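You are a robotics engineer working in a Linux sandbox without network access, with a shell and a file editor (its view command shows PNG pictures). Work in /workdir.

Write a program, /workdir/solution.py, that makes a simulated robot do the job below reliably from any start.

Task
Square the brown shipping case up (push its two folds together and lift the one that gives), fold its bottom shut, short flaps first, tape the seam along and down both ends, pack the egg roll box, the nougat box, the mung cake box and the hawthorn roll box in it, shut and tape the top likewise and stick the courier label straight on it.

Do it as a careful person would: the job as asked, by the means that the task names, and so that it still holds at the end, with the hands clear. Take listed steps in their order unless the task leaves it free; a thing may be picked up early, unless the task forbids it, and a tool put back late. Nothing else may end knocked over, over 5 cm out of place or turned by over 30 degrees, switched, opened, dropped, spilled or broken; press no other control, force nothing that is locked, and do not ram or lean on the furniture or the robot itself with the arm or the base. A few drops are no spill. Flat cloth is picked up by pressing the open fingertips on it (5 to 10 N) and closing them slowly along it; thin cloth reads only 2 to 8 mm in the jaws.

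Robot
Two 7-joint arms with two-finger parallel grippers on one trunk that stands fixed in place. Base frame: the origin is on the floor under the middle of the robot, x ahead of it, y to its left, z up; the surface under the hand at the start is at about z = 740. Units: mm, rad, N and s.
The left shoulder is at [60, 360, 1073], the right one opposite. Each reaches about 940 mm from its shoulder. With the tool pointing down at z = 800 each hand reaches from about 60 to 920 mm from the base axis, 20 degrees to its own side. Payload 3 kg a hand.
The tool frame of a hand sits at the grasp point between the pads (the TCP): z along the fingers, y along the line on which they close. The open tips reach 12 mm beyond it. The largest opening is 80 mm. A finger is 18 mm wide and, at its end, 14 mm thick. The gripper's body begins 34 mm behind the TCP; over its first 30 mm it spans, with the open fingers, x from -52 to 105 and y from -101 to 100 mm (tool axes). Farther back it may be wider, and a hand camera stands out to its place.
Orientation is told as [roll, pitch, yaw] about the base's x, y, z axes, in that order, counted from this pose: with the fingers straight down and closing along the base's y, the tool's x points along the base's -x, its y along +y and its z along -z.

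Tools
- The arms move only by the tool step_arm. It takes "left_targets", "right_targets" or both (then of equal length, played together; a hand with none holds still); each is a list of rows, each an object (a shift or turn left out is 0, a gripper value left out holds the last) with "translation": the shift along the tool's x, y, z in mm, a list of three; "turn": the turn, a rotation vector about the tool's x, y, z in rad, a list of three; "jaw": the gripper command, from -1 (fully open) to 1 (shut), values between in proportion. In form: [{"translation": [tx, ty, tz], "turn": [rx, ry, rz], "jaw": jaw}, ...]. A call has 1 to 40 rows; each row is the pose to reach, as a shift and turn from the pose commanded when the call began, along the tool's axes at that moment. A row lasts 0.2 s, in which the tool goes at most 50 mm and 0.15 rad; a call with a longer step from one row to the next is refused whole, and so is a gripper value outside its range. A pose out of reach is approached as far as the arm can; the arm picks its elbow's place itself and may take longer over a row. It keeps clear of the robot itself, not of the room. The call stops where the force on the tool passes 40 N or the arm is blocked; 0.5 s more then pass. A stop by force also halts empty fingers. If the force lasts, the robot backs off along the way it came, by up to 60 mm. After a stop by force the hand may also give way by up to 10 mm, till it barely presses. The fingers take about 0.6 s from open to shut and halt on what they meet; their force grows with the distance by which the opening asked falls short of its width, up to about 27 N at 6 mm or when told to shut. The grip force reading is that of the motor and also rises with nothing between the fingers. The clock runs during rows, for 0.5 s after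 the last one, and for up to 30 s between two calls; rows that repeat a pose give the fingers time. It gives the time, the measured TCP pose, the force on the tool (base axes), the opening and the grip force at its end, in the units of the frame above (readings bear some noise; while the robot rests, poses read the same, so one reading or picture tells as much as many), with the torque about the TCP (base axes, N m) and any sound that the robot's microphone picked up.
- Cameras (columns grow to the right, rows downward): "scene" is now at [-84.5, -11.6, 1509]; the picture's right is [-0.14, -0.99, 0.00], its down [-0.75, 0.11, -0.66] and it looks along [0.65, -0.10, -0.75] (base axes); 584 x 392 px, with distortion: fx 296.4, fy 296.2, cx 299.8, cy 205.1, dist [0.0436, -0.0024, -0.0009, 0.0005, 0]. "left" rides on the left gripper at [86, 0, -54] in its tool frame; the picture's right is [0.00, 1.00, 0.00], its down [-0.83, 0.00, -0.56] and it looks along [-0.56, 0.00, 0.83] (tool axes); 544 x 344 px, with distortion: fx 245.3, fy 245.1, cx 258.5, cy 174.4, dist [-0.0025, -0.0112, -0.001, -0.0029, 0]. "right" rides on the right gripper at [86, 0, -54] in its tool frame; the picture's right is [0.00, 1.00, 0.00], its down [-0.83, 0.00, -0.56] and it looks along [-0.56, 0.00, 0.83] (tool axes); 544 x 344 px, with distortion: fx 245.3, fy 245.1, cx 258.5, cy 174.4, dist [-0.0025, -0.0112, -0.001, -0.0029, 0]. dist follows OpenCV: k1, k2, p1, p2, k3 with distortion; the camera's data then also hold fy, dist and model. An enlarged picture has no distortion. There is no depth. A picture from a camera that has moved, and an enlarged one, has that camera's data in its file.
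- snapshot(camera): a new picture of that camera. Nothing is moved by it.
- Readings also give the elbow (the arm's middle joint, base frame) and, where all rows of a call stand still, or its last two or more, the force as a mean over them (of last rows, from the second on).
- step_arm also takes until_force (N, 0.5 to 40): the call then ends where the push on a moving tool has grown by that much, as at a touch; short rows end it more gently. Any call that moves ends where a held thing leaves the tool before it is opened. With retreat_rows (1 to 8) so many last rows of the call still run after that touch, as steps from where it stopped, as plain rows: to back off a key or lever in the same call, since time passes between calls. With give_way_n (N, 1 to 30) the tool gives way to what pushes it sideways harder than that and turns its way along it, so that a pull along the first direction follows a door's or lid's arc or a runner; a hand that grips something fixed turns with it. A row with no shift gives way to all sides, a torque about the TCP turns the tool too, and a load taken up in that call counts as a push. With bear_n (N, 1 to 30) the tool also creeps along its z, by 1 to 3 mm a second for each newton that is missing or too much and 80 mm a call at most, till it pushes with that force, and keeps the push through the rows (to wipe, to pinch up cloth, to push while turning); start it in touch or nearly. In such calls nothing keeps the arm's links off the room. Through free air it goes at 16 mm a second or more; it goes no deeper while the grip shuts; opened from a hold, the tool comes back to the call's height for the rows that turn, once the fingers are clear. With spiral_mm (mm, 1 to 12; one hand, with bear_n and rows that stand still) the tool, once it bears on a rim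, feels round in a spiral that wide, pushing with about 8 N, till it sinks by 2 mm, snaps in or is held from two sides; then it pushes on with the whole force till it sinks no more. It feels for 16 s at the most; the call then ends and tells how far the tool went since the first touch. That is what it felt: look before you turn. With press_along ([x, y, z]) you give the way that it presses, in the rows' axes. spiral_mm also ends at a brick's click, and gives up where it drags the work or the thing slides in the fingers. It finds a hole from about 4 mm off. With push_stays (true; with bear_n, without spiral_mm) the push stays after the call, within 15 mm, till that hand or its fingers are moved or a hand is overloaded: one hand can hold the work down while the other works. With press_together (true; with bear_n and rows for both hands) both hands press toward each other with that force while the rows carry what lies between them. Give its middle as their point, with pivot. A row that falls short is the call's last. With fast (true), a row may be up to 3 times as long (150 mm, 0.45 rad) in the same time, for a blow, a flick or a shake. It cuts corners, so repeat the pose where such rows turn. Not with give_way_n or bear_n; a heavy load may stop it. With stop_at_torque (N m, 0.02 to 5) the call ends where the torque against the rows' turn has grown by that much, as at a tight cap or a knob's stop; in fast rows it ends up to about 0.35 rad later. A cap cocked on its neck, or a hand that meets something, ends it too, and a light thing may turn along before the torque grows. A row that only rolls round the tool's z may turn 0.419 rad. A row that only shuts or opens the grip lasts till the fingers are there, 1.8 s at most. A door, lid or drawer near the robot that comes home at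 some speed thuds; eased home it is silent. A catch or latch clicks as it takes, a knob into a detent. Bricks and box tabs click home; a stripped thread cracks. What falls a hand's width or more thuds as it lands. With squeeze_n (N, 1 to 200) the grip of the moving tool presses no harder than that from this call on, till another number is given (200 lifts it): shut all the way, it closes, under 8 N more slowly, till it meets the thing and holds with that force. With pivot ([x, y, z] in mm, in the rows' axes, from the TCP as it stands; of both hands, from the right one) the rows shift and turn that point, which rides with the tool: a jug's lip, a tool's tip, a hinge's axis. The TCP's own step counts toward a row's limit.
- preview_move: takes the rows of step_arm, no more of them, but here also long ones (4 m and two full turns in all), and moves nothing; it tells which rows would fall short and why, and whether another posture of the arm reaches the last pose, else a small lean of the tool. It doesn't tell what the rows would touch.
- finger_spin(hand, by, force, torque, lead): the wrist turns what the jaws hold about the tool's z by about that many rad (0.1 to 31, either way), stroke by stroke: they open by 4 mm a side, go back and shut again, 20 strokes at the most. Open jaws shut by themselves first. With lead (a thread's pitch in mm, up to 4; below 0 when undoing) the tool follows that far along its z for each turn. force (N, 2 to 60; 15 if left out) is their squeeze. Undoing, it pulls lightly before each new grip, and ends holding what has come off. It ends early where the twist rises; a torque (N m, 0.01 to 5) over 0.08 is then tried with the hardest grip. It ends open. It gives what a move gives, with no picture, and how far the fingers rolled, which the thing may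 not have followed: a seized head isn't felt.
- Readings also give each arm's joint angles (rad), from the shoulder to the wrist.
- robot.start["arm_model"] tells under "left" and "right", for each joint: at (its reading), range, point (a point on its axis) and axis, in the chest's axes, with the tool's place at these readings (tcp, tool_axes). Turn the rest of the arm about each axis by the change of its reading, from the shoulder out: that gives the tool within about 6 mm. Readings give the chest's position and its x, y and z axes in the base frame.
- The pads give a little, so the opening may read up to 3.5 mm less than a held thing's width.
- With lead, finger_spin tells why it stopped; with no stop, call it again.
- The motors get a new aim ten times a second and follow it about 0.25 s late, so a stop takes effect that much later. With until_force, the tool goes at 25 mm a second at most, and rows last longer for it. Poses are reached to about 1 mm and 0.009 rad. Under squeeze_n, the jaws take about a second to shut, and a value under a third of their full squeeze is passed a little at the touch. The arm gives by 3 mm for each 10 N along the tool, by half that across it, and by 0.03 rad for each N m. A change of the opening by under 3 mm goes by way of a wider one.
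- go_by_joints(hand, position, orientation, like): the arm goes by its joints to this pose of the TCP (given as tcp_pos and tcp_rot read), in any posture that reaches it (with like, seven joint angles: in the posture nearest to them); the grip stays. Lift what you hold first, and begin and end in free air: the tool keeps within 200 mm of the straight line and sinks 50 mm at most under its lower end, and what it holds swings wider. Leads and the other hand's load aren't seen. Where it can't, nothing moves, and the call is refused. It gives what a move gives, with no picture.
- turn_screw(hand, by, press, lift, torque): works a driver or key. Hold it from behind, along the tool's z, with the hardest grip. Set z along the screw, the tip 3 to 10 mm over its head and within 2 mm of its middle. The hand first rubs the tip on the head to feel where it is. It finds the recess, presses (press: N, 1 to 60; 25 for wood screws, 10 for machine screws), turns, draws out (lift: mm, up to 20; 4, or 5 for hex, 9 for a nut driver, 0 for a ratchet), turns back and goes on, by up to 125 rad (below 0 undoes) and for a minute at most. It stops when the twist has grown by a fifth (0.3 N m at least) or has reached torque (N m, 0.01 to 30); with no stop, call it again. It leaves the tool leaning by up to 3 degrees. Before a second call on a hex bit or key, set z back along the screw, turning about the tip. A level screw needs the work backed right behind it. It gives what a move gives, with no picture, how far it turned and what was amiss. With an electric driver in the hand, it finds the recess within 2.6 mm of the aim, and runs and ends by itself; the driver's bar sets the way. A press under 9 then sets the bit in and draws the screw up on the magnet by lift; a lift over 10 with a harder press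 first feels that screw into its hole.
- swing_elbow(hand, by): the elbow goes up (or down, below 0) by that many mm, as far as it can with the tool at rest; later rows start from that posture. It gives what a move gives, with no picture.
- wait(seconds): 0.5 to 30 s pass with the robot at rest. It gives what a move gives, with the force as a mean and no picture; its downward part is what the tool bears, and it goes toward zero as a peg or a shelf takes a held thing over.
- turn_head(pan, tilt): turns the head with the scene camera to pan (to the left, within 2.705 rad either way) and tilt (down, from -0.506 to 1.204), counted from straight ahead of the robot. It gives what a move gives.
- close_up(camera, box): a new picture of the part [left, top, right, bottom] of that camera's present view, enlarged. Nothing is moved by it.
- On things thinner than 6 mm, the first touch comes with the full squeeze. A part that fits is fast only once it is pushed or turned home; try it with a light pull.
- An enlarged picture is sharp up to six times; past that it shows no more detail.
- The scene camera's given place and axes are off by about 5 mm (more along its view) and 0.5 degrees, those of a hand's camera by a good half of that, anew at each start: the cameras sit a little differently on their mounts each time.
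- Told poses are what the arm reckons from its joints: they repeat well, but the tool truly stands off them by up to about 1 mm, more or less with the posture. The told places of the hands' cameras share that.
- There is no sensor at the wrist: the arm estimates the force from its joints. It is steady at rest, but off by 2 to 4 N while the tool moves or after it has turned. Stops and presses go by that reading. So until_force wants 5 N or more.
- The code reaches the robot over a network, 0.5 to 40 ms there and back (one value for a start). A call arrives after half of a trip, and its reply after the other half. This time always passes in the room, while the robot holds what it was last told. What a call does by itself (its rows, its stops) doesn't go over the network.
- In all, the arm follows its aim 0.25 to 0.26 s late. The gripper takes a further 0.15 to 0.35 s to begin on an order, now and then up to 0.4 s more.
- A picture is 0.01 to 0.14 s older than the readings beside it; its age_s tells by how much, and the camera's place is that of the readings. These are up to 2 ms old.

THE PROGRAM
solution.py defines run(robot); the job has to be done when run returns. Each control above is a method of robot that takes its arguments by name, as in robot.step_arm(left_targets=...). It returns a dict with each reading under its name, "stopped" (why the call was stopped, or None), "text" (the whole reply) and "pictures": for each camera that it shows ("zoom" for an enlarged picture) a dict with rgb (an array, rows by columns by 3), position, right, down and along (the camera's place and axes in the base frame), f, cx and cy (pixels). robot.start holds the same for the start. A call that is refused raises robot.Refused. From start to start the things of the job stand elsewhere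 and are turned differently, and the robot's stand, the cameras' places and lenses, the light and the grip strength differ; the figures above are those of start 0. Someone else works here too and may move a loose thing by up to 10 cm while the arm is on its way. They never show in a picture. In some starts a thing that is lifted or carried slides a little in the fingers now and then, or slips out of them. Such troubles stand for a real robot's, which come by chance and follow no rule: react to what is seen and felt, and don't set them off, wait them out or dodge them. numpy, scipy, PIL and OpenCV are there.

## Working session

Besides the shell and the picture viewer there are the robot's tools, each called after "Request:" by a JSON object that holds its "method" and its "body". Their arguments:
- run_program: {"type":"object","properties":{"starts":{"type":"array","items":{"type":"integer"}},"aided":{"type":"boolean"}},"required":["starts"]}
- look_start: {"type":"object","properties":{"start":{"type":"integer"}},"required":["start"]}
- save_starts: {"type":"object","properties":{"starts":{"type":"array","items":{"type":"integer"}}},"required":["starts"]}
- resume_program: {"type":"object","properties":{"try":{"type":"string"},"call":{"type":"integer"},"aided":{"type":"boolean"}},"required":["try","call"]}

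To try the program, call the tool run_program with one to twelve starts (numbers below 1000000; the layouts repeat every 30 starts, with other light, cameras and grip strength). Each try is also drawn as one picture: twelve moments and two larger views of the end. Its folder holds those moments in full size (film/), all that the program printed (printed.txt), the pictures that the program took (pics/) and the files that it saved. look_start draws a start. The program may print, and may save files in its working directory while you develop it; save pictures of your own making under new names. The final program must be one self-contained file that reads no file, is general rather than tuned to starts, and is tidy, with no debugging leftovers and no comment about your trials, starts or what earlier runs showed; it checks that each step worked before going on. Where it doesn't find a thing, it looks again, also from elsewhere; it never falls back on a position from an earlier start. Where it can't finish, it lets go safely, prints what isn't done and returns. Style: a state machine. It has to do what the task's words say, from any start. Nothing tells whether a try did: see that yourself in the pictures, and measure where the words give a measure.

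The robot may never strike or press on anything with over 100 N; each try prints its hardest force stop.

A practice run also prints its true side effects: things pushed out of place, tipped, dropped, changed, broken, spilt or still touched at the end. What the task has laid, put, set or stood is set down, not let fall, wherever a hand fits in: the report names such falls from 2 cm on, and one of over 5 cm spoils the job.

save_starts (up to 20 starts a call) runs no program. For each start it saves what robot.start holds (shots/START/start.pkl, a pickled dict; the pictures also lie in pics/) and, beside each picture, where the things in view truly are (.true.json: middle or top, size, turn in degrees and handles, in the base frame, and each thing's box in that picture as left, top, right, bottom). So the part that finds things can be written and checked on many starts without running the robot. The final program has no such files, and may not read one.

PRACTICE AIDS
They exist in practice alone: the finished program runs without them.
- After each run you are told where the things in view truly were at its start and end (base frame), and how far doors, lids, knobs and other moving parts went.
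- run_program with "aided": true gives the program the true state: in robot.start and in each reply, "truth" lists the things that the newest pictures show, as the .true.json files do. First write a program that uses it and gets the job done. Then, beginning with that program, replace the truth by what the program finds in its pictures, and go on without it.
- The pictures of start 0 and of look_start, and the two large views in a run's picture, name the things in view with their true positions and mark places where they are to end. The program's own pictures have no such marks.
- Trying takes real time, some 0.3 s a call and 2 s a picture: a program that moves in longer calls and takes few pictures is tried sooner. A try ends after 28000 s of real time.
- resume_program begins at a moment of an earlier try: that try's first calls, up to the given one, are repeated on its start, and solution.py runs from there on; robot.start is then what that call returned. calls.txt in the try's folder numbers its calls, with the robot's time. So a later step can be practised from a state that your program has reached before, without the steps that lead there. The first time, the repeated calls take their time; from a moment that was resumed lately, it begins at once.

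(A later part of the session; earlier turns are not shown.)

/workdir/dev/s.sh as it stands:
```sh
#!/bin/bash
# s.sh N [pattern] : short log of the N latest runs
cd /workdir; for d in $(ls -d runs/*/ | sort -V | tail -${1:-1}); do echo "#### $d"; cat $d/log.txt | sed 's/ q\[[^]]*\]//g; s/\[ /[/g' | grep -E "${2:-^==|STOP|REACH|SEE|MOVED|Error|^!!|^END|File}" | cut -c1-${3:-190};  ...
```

Request:
{"method": "run_program", "body": {"starts": [6,10], "aided": true}}

```text
start 6: the program ran to its end; ended at 195 s after 127 calls; force stops 0; side effects: none; picture: runs/072_start6/film.png
truly, at the start (base frame, mm): egg roll box middle [805.0, 77.0, 767.0], turned -168.0 degrees; brown shipping case inside top [458.0, -171.0, 818.0], turned -71.0 degrees; nougat box middle [792.0, 160.0, 763.0], turned -173.0 degrees; mung cake box middle [688.0, 59.0, 765.0], turned -174.0 degrees; hawthorn roll box middle [676.0, 142.0, 766.0], turned -169.0 degrees; courier label middle [686.0, -171.0, 815.0], turned -77.0 degrees; green order tray middle [740.0, 109.0, 746.0], turned 99.0 degrees; brown shipping case back wall middle [549.0, -298.0, 751.0], turned to 178.0 degrees (shut 90.0, open 0.0); brown shipping case left wall middle [488.0, -123.0, 748.0], turned to 2.0 degrees (shut 90.0, open 0.0); brown shipping case back bottom flap middle [465.0, -327.0, 751.0], turned to 0.0 degrees (shut 90.0, open 0.0); brown shipping case front bottom flap middle [416.0, -185.0, 742.0], turned to 0.0 degrees (shut 90.0, open 0.0); brown shipping case left bottom flap middle [408.0, -151.0, 748.0], turned to 0.0 degrees (shut 90.0, open 0.0); brown shipping case back top flap middle [633.0, -269.0, 751.0], turned to 0.0 degrees (shut 90.0, open 0.0); brown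 shipping case front top flap middle [584.0, -127.0, 742.0], turned to 0.0 degrees (shut 90.0, open 0.0); brown shipping case left top flap middle [569.0, -95.0, 748.0], turned to 0.0 degrees (shut 90.0, open 0.0); label feeder middle [723.0, -163.0, 777.0], turned -77.0 degrees
truly, at the end (base frame, mm): brown shipping case middle [500.0, -156.0, 742.0], turned -71.0 degrees; egg roll box middle [805.0, 77.0, 767.0], turned -168.0 degrees; brown shipping case inside top [458.0, -171.0, 818.0], turned -71.0 degrees; nougat box middle [792.0, 160.0, 763.0], turned -173.0 degrees; mung cake box middle [688.0, 59.0, 765.0], turned -174.0 degrees; hawthorn roll box middle [676.0, 142.0, 766.0], turned -169.0 degrees; courier label middle [686.0, -171.0, 815.0], turned -77.0 degrees; red tape gun middle [545.0, -507.0, 769.0], turned -16.0 degrees; brown shipping case back bottom flap middle [465.0, -327.0, 751.0], turned to 0.4 degrees (shut 90.0, open 0.0); brown shipping case back wall middle [549.0, -298.0, 751.0], turned to 178.0 degrees (shut 90.0, open 0.0); brown shipping case back top flap middle [633.0, -269.0, 751.0], turned to 0.0 degrees (shut 90.0, open 0.0); brown shipping case front bottom flap middle [416.0, -185.0, 742.0], turned to 0.0 degrees (shut 90.0, open 0.0); brown shipping case left bottom flap middle [408.0, -151.0, 748.0], turned to 0.0 degrees (shut 90.0, open 0.0)
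truly, parts that move: brown shipping case back wall turns from 90 (shut) to 0 (open) degrees: 178 at the start, 178 to 178 on the way, 178 at the end; brown shipping case left wall turns from 90 (shut) to 0 (open) degrees: 2 at the start, 2 to 2 on the way, 2 at the end; brown shipping case back bottom flap turns from 90 (shut) to 0 (open) degrees: 0 at the start, 0 to 0.5 on the way, 0.4 at the end; brown shipping case front bottom flap turns from 90 (shut) to 0 (open) degrees: 0 at the start, 0 to 0 on the way, 0 at the end; brown shipping case left bottom flap turns from 90 (shut) to 0 (open) degrees: 0 at the start, 0 to 0 on the way, 0 at the end; brown shipping case back top flap turns from 90 (shut) to 0 (open) degrees: 0 at the start, 0 to 0 on the way, 0 at the end; brown shipping case front top flap turns from 90 (shut) to 0 (open) degrees: 0 at the start, 0 to 0 on the way, -0 at the end; brown shipping case left top flap turns from 90 (shut) to 0 (open) degrees: 0 at the start, 0 to 0 on the way, 0 at the end

start 10: the program ran to its end; ended at 366 s after 226 calls; force stops 0; side effects: none; picture: runs/072_start10/film.png
truly, at the start (base frame, mm): egg roll box middle [633.0, 158.0, 767.0], turned -145.0 degrees; brown shipping case inside top [443.0, -161.0, 818.0], turned -80.0 degrees; nougat box middle [589.0, 229.0, 763.0], turned -150.0 degrees; mung cake box middle [533.0, 95.0, 765.0], turned -151.0 degrees; hawthorn roll box middle [489.0, 166.0, 766.0], turned -146.0 degrees; courier label middle [678.0, -115.0, 815.0], turned -95.0 degrees; brown shipping case back top flap middle [599.0, -287.0, 751.0], turned to 0.0 degrees (shut 90.0, open 0.0); brown shipping case back wall middle [512.0, -302.0, 751.0], turned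 to 178.0 degrees (shut 90.0, open 0.0); green order tray middle [561.0, 162.0, 746.0], turned 122.0 degrees; brown shipping case front top flap middle [574.0, -139.0, 742.0], turned to 0.0 degrees (shut 90.0, open 0.0); brown shipping case left top flap middle [564.0, -105.0, 748.0], turned to 0.0 degrees (shut 90.0, open 0.0); label feeder middle [716.0, -118.0, 777.0], turned -95.0 degrees; brown shipping case left wall middle [481.0, -119.0, 748.0], turned to 2.0 degrees (shut 90.0, open 0.0); brown shipping case back bottom flap middle [424.0, -317.0, 751.0], turned to 0.0 degrees (shut 90.0, open 0.0); brown shipping case front bottom flap middle [399.0, -169.0, 742.0], turned to 0.0 degrees (shut 90.0, open 0.0); brown shipping case left bottom flap middle [397.0, -134.0, 748.0], turned to 0.0 degrees (shut 90.0, open 0.0)
truly, at the end (base frame, mm): brown shipping case middle [502.0, -114.0, 742.0], turned -84.0 degrees; egg roll box middle [633.0, 158.0, 767.0], turned -145.0 degrees; brown shipping case inside top [458.0, -119.0, 818.0], turned -84.0 degrees; nougat box middle [589.0, 229.0, 763.0], turned -150.0 degrees; mung cake box middle [533.0, 95.0, 765.0], turned -151.0 degrees; hawthorn roll box middle [489.0, 166.0, 766.0], turned -146.0 degrees; courier label middle [678.0, -115.0, 815.0], turned -95.0 degrees; red tape gun middle [443.0, -521.0, 769.0], turned 6.0 degrees; brown shipping case right bottom flap middle [436.0, -307.0, 744.0], turned to 0.0 degrees (shut 90.0, open 0.0); brown shipping case back bottom flap middle [428.0, -272.0, 751.0], turned to 0.4 degrees (shut 90.0, open 0.0); brown shipping case right wall middle [520.0, -299.0, 744.0], turned to 2.0 degrees (shut 90.0, open 0.0); brown shipping case back wall middle [517.0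, -263.0, 751.0], turned to 178.0 degrees (shut 90.0, open 0.0); green order tray middle [561.0, 162.0, 746.0], turned 122.0 degrees; brown shipping case back top flap middle [605.0, -255.0, 751.0], turned to 0.0 degrees (shut 90.0, open 0.0); shipping case leaflet middle [804.0, -434.0, 873.0], turned -86.0 degrees
truly, parts that move: brown shipping case back top flap turns from 90 (shut) to 0 (open) degrees: 0 at the start, 0 to 0 on the way, 0 at the end; brown shipping case back wall turns from 90 (shut) to 0 (open) degrees: 178 at the start, 178 to 178 on the way, 178 at the end; brown shipping case front top flap turns from 90 (shut) to 0 (open) degrees: 0 at the start, 0 to 0 on the way, -0 at the end; brown shipping case left top flap turns from 90 (shut) to 0 (open) degrees: 0 at the start, 0 to 0 on the way, 0 at the end; brown shipping case left wall turns from 90 (shut) to 0 (open) degrees: 2 at the start, 2 to 2 on the way, 2 at the end; brown shipping case back bottom flap turns from 90 (shut) to 0 (open) degrees: 0 at the start, 0 to 0.4 on the way, 0.4 at the end; brown shipping case front bottom flap turns from 90 (shut) to 0 (open) degrees: 0 at the start, 0 to 0 on the way, 0 at the end; brown shipping case left bottom flap turns from 90 (shut) to 0 (open) degrees: 0 at the start, 0 to 0 on the way, 0 at the end
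Setback while laying the flat case out: a move was cut short (stopped in row 6 (right hand): the held thing left the tool; the commanded pose is now the measured one).
```

```bash
cd /workdir; dev/s.sh 2 'GUN|STOP|^!!|SEE gun|grip force|Error|right_gun' 150 | sed 's/SEE gun //; s/the force on the tool changed.*//; s/array//g' | awk '/####/{n++} n==1 || (n==2 && c++<42)' | cut -c1-135
```

```text
#### runs/072_start6/
6  [583.7 -508.9] -16.2 face=1 err[-8.1 11.5 0.8] [0.97] tilt0
7  [583.5 -508.9] -16.2 face=1 err[-8.3 11.5 0.8] [0.97] tilt0
10  [591.8 -519.6] -16.6 face=1 err[-0.1 0.7 0.4] [1.0] tilt0
12  [592.9 -520.6] -16.8 face=1 err[1.1 -0.2 0.2] [0.93] tilt0
grip force 0.0
28  [526.6 -611.5] -11.0 face=1 err[-7.3 12.4 1. ] [0.96] tilt0
31  [532.4 -623.2] -11.6 face=1 err[-1.5 0.7 0.4] [1.0] tilt0
33  [532.9 -624.5] -12.1 face=1 err[-1. -0.5 -0.1] [0.93] tilt0
GUN lift20 [-0.3  0.2] (-12.0, 0, ([-33.5,  17.3,   0.4])) T [170.9 270.   10.7] ff 23.1
GUN lift120 [-0.5  0.9] (-12.0, 0, ([-33.7,  17.4,   0.5])) T [282.5 409.1 151.7] ff 22.6
GUN down [-0.2 -0.1] (-12.0, 0, ([-33.5,  16.8,   0.1])) T [124.9 198.1  89.8] ff 23.2
GUN regrip 5,3 [5.6 3.3] (-12.0, 0, ([-33.1,  17. ,   0.2])) T [-71.4 240.4   3.2] ff 22.8
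GUN up [5.8 3. ] (-12.0, 0, ([-33.1,  17. ,   0.1])) T [277.8 142.9 114. ] ff 23.0
66  [528.2 -612.9] -11.4 face=1 err[-7.6 12.1 0.6] [0.96] tilt0
67 right_gun_dev R[375.3 -599. 1015.8] F[0. 1. -0.] g79.8 
69  [533.8 -625.4] -11.7 face=1 err[-2.1 -0.4 0.3] [1.0] tilt0
70 right_gun_dev R[363.4 -616.2 814.6] F[-1. 1. 2.] g59.8 
71 right_gun_dev R[364.2 -616. 769. ] F[-2. 1. -2.] g59.8 
72 right_gun_dev R[364.2 -616.1 769. ] F[-1. 1. -2.] g22.0 
73 right_gun_dev R[621.4 -669.3 1024.8] F[-1. -0. -7.] g22.0 
74 right_gun_dev R[646.3 -674.6 1070.2] F[1. -1. -5.] g22.0 
GUN hang [0. 0.] (-12.0, 62, ([-60.4,  16.7, 118.3])) T [29.  331.2  19.3] ff 23.2
77 right_gun_dev R[495.8 -397.3 1070.5] F[3. -3. -6.] g22.0 
78 right_gun_dev R[487.7 -446.4 1061.9] F[2. -2. -7.] g22.0 
GUN pitched [0. 0.] (80.0, 104, ([-57.2,  17.6, 120.2])) T [204.8 229.1 -24.1] ff 23.2
81 right_gun_dev R[446.9 -671.8 817.8] F[2. -2. -3.] g22.0 
82 right_gun_dev R[445.3 -680.3 768.7] F[-0. 1. 0.] g22.0 
83 right_gun_dev R[445.5 -681. 768.6] F[-0. 1. 0.] g59.8 
84 right_gun_dev R[445.2 -681. 869.2] F[-1. -1. -1.] g59.8 
87  [495.9 -499.2] 76.5 face=-1 err[14.3 13. -3.5] [0.48, 0.79] tilt176
88 right_gun R[395.7 -567.2 1016.5] F[-2. 3. 2.] g80.1 
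90  [500.1 -517.1] 77.9 face=-1 err[18.5 -4.9 -2.1] [0.88] tilt176
91 right_gun R[439.9 -675.5 814.6] F[-1. -0. 1.] g59.8 
92 right_gun R[439.8 -676.3 768.8] F[-0. -0. 2.] g59.8 
93 right_gun R[439.7 -676.3 768.8] F[-0. -0. 2.] g22.0 
94 right_gun R[494.7 -418.5 1023.9] F[0. -0. -5.] g22.0 
95 right_gun R[499.7 -394.7 1070.4] F[2. 0. -4.] g22.0 
96 right_gun R[647.4 -675.8 1070. ] F[-0. 2. -3.] g22.0 
97 right_gun R[416.2 -625.5 908.5] F[0. 2. -0.] g22.0 
98 right_gun R[374. -616.9 817.5] F[-1. 1. 0.] g22.0 
99 right_gun R[365.7 -615.4 769.3] F[0. 1. 0.] g22.0 
100 right_gun R[365.3 -615.3 769. ] F[-0. 1. 1.] g59.8 
101 right_gun R[365.7 -615.3 868.9] F[-0. 0. -0.] g59.8 
104  [530.9 -616.1] -11.5 face=1 err[-8. 11.9 0.5] [0.96] tilt0
105  [530.7 -616. ] -11.5 face=1 err[-8.1 12. 0.5] [0.96] tilt0
108  [538.9 -628.2] -12.0 face=1 err[0. -0.3 -0. ] [1.0] tilt0
110  [539. -627.8] -12.1 face=1 err[0.2 0.1 -0.1] [0.93] tilt0
126  [575.6 -498. ] -15.8 face=1 err[-8.2 10.7 0.2] [0.97] tilt0
#### runs/072_start10/
6  [475.4 -508.8] 6.3 face=1 err[10.7 0.2 0.3] [0.83] tilt0
7  [475.3 -509. ] 6.3 face=1 err[10.7 0. 0.3] [0.84] tilt0
10  [465.3 -506.8] 6.1 face=1 err[0.6 2.2 0.1] [1.0] tilt0
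12  [466.7 -507.7] 5.9 face=1 err[2.1 1.2 -0.1] [0.96] tilt0
grip force 0.0
28  [544. -629.5] -9.9 face=1 err[10.2 0.1 0.1] [0.96] tilt0
31  [534.4 -627.6] -9.8 face=1 err[0.6 2. 0.2] [1.0] tilt0
33  [536.3 -628.5] -10.1 face=1 err[2.5 1.1 -0.1] [0.95] tilt0
GUN lift20 [0.2 -0.2] (-10.0, 0, ([-30.6,  17.3,  -0. ])) T [200.6  45.1  81.4] ff 31.0
GUN lift120 [-0.4  0.7] (-10.0, 0, ([-30.6,  17.2,   0.8])) T [263.1 278.  100. ] ff 31.1
GUN down [0.1 -0.3] (-10.0, 0, ([-30.9,  17.6,   0.2])) T [268.1 135.  149.7] ff 30.7
GUN regrip 5,3 [5.5 3.3] (-10.0, 0, ([-30.5,  17.3,   1.4])) T [110.6 233.9  29.5] ff 31.3
GUN up [5.7 2.6] (-10.0, 0, ([-30.6,  17.2,   0.8])) T [57.5 180.1 166.1] ff 31.0
66  [543.4 -622.9] -11.6 face=1 err[10.6 0. 0.4] [0.96] tilt0
67 right_gun_dev R[390.8 -609.6 1016.6] F[1. 1. -2.] g79.8 
69  [533.4 -620. ] -11.4 face=1 err[0.6 2.9 0.6] [1.0] tilt0
70 right_gun_dev R[363.2 -611.8 814.9] F[-0. 0. -1.] g59.8 
71 right_gun_dev R[363.4 -612.1 769.7] F[0. -0. -0.] g59.8 
72 right_gun_dev R[363.4 -612.2 769.8] F[0. -0. -0.] g21.9 
73 right_gun_dev R[621. -663.5 1024.6] F[0. 1. -3.] g21.9 
74 right_gun_dev R[645.5 -668.8 1070.1] F[2. 1. -4.] g21.9 
GUN hang [0. 0.] (-12.0, 54, ([-76.6,  17.7, 106. ])) T [73.6 669.4 187.3] ff 31.2
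77 right_gun_dev R[495.5 -397.6 1070.9] F[3. -1. -4.] g21.9 
78 right_gun_dev R[486.9 -446.6 1062.6] F[2. -0. -4.] g21.9 
GUN pitched [0. 0.] (80.0, 95, ([-73.2,  18. , 109.1])) T [559.3  -3.9  90. ] ff 31.1
81 right_gun_dev R[447.3 -672. 818.1] F[2. -2. 1.] g22.1 
82 right_gun_dev R[446.2 -681.1 768.5] F[1. 2. 1.] g21.9 
83 right_gun_dev R[445.8 -681.4 768.1] F[-1. 0. -0.] g59.8 
84 right_gun_dev R[445.3 -681.2 868.4] F[-1. 2. -0.] g59.8 
87  [514.5 -517.9] 76.2 face=-1 err[31.9 1.3 -3.8] [0.5, 0.82] tilt176
88 right_gun R[414.5 -585.3 1016.6] F[-2. 3. 0.] g79.8 
90  [501.6 -520.7] 78.1 face=-1 err[19. -1.5 -1.9] [0.89] tilt176
91 right_gun R[442.4 -679.1 813.7] F[-0. 2. 0.] g59.8 
92 right_gun R[442.4 -678.9 769.5] F[0. -2. -1.] g59.8 
93 right_gun R[442.1 -680. 769.6] F[0. -1. -1.] g21.9 
94 right_gun R[496.3 -422. 1025.2] F[0. 0. -5.] g21.9 
95 right_gun R[501.4 -397.9 1070.6] F[3. -0. -6.] g21.9 
96 right_gun R[647.4 -675.3 1070. ] F[-1. 2. -4.] g21.9 
97 right_gun R[416.9 -627.3 911.3] F[-1. 1. 6.] g22.3 
98 right_gun R[374.6 -617.3 817.2] F[-2. 1. -2.] g21.9 
99 right_gun R[365.2 -615.3 769.1] F[1. 0. -1.] g21.9 
```

```bash
cd /workdir && wc -l src/*.py && ls runs | tail -15
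```

```text
  244 src/a_base.py
   58 src/b_things.py
  224 src/c1_pictures.py
  202 src/c2_eyes.py
  128 src/d_moves.py
  730 src/e_job.py
 1586 total
069_start7
069_start8
069_start9
070_start4
070_start7
071_start1
071_start10
071_start11
071_start12
071_start2
071_start3
071_start5
071_start6
072_start10
072_start6
```

```bash
cd /workdir && cat src/a_base.py src/b_things.py
```

```text
"""Squares a flat shipping case, shuts and tapes its bottom, packs four boxes, shuts and tapes its top and labels it.

Lengths are in mm, angles in degrees, forces in N; places are in the robot's base frame.
A pose is (TCP position, tool axes) or (TCP position, tool axes, jaw opening); None keeps a part as it is.
"""
import warnings
from collections import Counter
from contextlib import suppress

import cv2
import numpy as np
from scipy.optimize import least_squares
from scipy.spatial.transform import Rotation
from scipy.stats import theilslopes

UP = np.array([0.0, 0.0, 1.0])
FINGERS_DOWN = np.diag([-1.0, 1.0, -1.0])
HANDS = ("left", "right")
SIDE = {"left": -1, "right": 1}
TABLE = 740.0
SHOULDER = {hand: np.array([60.0, -360.0 * SIDE[hand], 1073.0]) for hand in HANDS}


class Setback(Exception):
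    """A step did not go as it should."""


def need(result, complaint):
    """Passes on what was found or checked, or raises a setback."""
    if not result:
        raise Setback(complaint)
    return result


# ---------------------------------------------------------------- geometry

def cos(angle):
    return np.cos(np.radians(angle))


def sin(angle):
    return np.sin(np.radians(angle))


def unit(v):
    return np.asarray(v, float) / np.linalg.norm(v)


def heading(angle):
    return np.array([cos(angle), sin(angle), 0.0])


def bearing(v):
    return np.degrees(np.arctan2(v[1], v[0]))


def wrap(angle, period=360.0):
    return (angle + period / 2) % period - period / 2


def turn(axis, angle):
    return Rotation.from_rotvec(unit(axis) * np.radians(angle)).as_matrix()


def at_height(p, z):
    return np.array([p[0], p[1], z], float)


def tool_axes(fingers, camera):
    """Tool axes with the fingers along one direction and the camera on the side of the other."""
    z = unit(fingers)
    x = unit(camera - z * (camera @ z))
    return np.c_[x, np.cross(z, x), z]


def leaning(towards, angle):
    """Direction of fingers that point down while the wrist leans towards a level direction."""
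    return -UP * cos(angle) - towards * sin(angle)


def looking(eye, target, top):
    """Pose that puts the hand's camera at eye, looking at target, with top at the picture's top."""
    along = unit(np.asarray(target, float) - eye)
    right = unit(np.cross(along, top))
    mount = np.c_[[0, 1, 0], [-0.827, 0, -0.562], [-0.562, 0, 0.827]]
    axes = Rotation.from_matrix(np.c_[right, np.cross(along, right), along] @ mount.T).as_matrix()
    return eye - axes @ [86, 0, -54], axes


def lean_and_yaw(axes, lowest_yaw):
    """Splits tool axes into a lean (rotation vector) and a yaw within one turn above lowest_yaw."""
    normal = np.cross(-UP, axes[:, 2])
    size = np.linalg.norm(normal)
    lean = normal / max(size, 1e-9) * np.arctan2(size, -axes[2, 2])
    camera = Rotation.from_rotvec(-lean).apply(axes[:, 0])
    return np.r_[lean, np.radians((bearing(-camera) - lowest_yaw) % 360 + lowest_yaw)]


def from_lean_and_yaw(w):
    return (Rotation.from_rotvec(w[:3]) * Rotation.from_rotvec(UP * w[3])).as_matrix() @ FINGERS_DOWN


# ---------------------------------------------------------------- arms

class Arms:
    """Moves the hands through poses in the base frame and keeps track of what was last commanded."""

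    REST = {"left": ([420.0, 340.0, 1040.0], [0.0, -0.5, 0.0, 2.7, 0.0, 1.0, 0.0]),
            "right": ([430.0, -480.0, 1040.0], [-0.3, -0.4, 0.0, 2.6, 0.0, 1.0, -0.3])}
    LOWEST_YAW = {"left": -240, "right": -110}

    def __init__(self, robot):
        self.robot = robot
        self.reading = robot.start
        self.aim = {hand: self.pose(hand) for hand in HANDS}
        self.sounds = []

    def pose(self, hand):
        axes = Rotation.from_euler("xyz", self.reading[hand + "_tcp_rot"]).as_matrix() @ FINGERS_DOWN
        return np.array(self.reading[hand + "_tcp_pos"], float), axes

    def force(self, hand):
        return np.array(self.reading.get(hand + "_mean force") or self.reading[hand + "_force"], float)

    def torque(self, hand):
        return np.array(self.reading[hand + "_torque"], float)

    def gap(self, hand):
        return self.reading[hand + "_finger_gap"]

    def call(self, control, **arguments):
        """Uses a control of the robot; a refusal gives None."""
        try:
            self.reading = getattr(self.robot, control)(**arguments)
        except self.robot.Refused:
            return None
        self.sounds += str(self.reading.get("heard") or "").replace(",", " ").split()
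        return self.reading

    def swing(self, hand, pose, posture):
        """Goes to a pose by the joints, ending in the posture nearest to the given one; tells whether there was a way."""
        with warnings.catch_warnings():
            warnings.simplefilter("ignore")
            angles = Rotation.from_matrix(pose[1] @ FINGERS_DOWN).as_euler("xyz")
        reply = self.call("go_by_joints", hand=hand, position=[float(v) for v in pose[0]],
                          orientation=angles.tolist(), like=list(posture))
        if not reply:
            return False
        if reply["stopped"]:
            self.aim[hand] = self.pose(hand)
            raise Setback(f"the {hand} arm was stopped ({reply['stopped']})")
        self.aim[hand] = np.array(pose[0], float), pose[1]
        return True

    def move(self, step=40.0, twist=7.5, hold=0, feel=None, **paths):
        """Takes the hands together through their poses in straight lines, step mm and twist degrees a row.

        With feel (N), the move ends at a touch; the result tells whether it did."""
        def line(start, end):
            rotation = Rotation.from_matrix(start[1].T @ end[1]).as_rotvec()
            count = max(np.linalg.norm(end[0] - start[0]) / step, np.degrees(np.linalg.norm(rotation)) / twist)
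            return count, lambda k: start[1] @ Rotation.from_rotvec(rotation * k).as_matrix()

        rows = self._rows(paths, lambda hand: line)
        return self._play({hand: r + r[-1:] * hold for hand, r in rows.items()}, feel)

    def travel(self, hold=0, pace=1.0, **paths):
        """Like move, at a share of full speed, with each hand turning the way round that its wrist allows."""
        def way_of(hand):
            offset = self.aim[hand][0] - SHOULDER[hand]
            roll = np.degrees(self.reading[hand + "_joint angles"][6])
            now = [lean_and_yaw(self.aim[hand][1], bearing(offset) - SIDE[hand] * roll - 180)]

            def line(start, end):
                before = now[0]
                after = before if end[1] is start[1] else lean_and_yaw(end[1], self.LOWEST_YAW[hand])
                now[0] = after
                angle = np.linalg.norm(after[:3] - before[:3]) + abs(after[3] - before[3])
                count = max(np.linalg.norm(end[0] - start[0]) / 42, angle / 0.135) / pace
                return count, lambda k: from_lean_and_yaw(before + (after - before) * k)
            return line

        rows = self._rows(paths, way_of)
        self._play({hand: r + r[-1:] * hold for hand, r in rows.items()}, None)

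    def _rows(self, paths, way_of):
        paths = {hand: path if isinstance(path, list) else [path] for hand, path in paths.items()}
        lines = {hand: way_of(hand) for hand in paths}
        now = {hand: self.aim[hand] for hand in paths}
        rows = {hand: [] for hand in paths}
        for i in range(max(map(len, paths.values()))):
            legs = {}
            for hand, path in paths.items():
                p, axes, gap = (*path[i], None)[:3] if i < len(path) else (None, None, None)
                end = now[hand][0] if p is None else np.array(p, float), now[hand][1] if axes is None else axes
                legs[hand] = (now[hand][0], end[0], gap, *lines[hand](now[hand], end))
                now[hand] = end
            count = max(1, *(int(np.ceil(leg[3] - 1e-6)) for leg in legs.values()))
            for hand, (start, end, gap, _, axes_at) in legs.items():
                rows[hand] += [(start + (end - start) * k / count, axes_at(k / count), gap)
                               for k in range(1, count + 1)]
        return rows

    def _play(self, rows, feel):
        while any(rows.values()):
            count = min(40, *map(len, rows.values()))
            for hand in rows:
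                for k in range(count):
                    if Rotation.from_matrix(self.aim[hand][1].T @ rows[hand][k][1]).magnitude() > 2.8:
                        count = k
                        break
            arguments = {"until_force": feel} if feel else {}
            for hand in rows:
                origin, own = self.aim[hand]
                arguments[hand + "_targets"] = [
                    {"translation": (own.T @ (p - origin)).tolist(),
                     "turn": Rotation.from_matrix(own.T @ axes).as_rotvec().tolist(),
                     **({} if gap is None else {"jaw": float(1 - gap / 40)})}
                    for p, axes, gap in rows[hand][:count]]
            reply = need(self.call("step_arm", **arguments), "the robot refused a move")
            short = "out of reach" in reply["text"]
            missed = max(np.linalg.norm(self.pose(hand)[0] - rows[hand][count - 1][0]) for hand in rows)
            for hand in rows:
                self.aim[hand] = self.pose(hand) if reply["stopped"] or short else rows[hand][count - 1][:2]
                rows[hand] = rows[hand][count:]
            if reply["stopped"] and feel:
                return True
            if reply["stopped"] or short and missed > 8:
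                raise Setback(f"a move was cut short ({reply['stopped'] or 'out of reach'})")
        return False

    def shifted(self, hand, by, gap=None):
        return self.aim[hand][0] + by, None, gap

    def grip(self, hand, gap):
        self.move(hold=6, **{hand: (None, None, gap)})
        return self.gap(hand)

    def rest(self, *hands):
        """Takes hands that are in free air up and back to their own sides."""
        self.travel(**{hand: [(at_height(self.aim[hand][0], max(self.aim[hand][0][2], 1000)), None),
                              (self.REST[hand][0], FINGERS_DOWN, 80)] for hand in hands})
        for hand in hands:
            self.swing(hand, (self.REST[hand][0], FINGERS_DOWN), self.REST[hand][1])


# ---------------------------------------------------------------- the things of the job

class Place:
    """Where a thing lies: its middle on the table and the bearing of its long axis."""

    def __init__(self, middle, angle, **more):
        self.middle = at_height(middle, TABLE)
        self.angle = float(angle)
        self.along = heading(angle)
        self.across = np.cross(UP, self.along)
        self.__dict__.update(more)

    def point(self, along=0.0, across=0.0, height=0.0):
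        return self.middle + along * self.along + across * self.across + height * UP

    def is_at(self, other, distance, angle):
        return np.linalg.norm(self.middle - other.middle) < distance and abs(wrap(self.angle - other.angle)) < angle


# The case: half lengths to the hinges of its flaps, and the heights of the long flaps' hinges.
CARD = 3.5
FLAP = 75.0
HALF_LONG, HALF_SHORT = 112.0, 77.0
RIM_BOTTOM_UP, RIM_UPRIGHT = 177.0, 103.7
SHORT_FLAP_DROP = 4.0
LONG_FLAP_HALF, SHORT_FLAP_HALF = 108.0, 71.5

# On the lying case, from the middle of its lower wall: the fold on the left and the hinge on the right.
FOLD, HINGE = 111.5, 108.5

# Angles of the far, near, right and left flaps, inward from upright.
OPEN, SPREAD, SHUT = (0, 0, 0, 0), (-44, -44, -30, -30), (90, 90, 90, 90)

# Where the work is done: both arms reach these places in every posture that the job needs.
BLANK_SPOT = Place([452, -286], -90)
CASE_SPOT = Place([468, -160], -120)
LABEL_SPOT = Place([377, -150], -90)
GUN_SPOT = Place([535, -625], -12)
BOX_SPOT = Place([380, 230], 0)

# The tape gun, from the middle of its roll: where it is held, the end of its handle and its nose.
GUN_GRIP = (-71.0, -25.5, 29.0)
GUN_TAIL, GUN_NOSE = -186.0, 116.0

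# Its roller, from the place where it is held.
ROLLER_REACH, ROLLER_LEAD = 175.0, 32.5

# How far the tape runs down each end.
TAPE_LEG = 48.0

# The label bends at a third and two thirds of its length; it lies this high on its feeder.
LABEL_LENGTH, LABEL_WIDTH, FEEDER_TOP = 90.0, 60.0, 75.0

# Boxes in the order of packing: height, place along the case, lean of the hand, height of what lies beneath.
BOXES = {"egg roll box": (38, -47, 22, 0), "hawthorn roll box": (36, 35, -16, 0),
         "nougat box": (30, -50, 18, 38), "mung cake box": (34, 35, -12, 36)}
```

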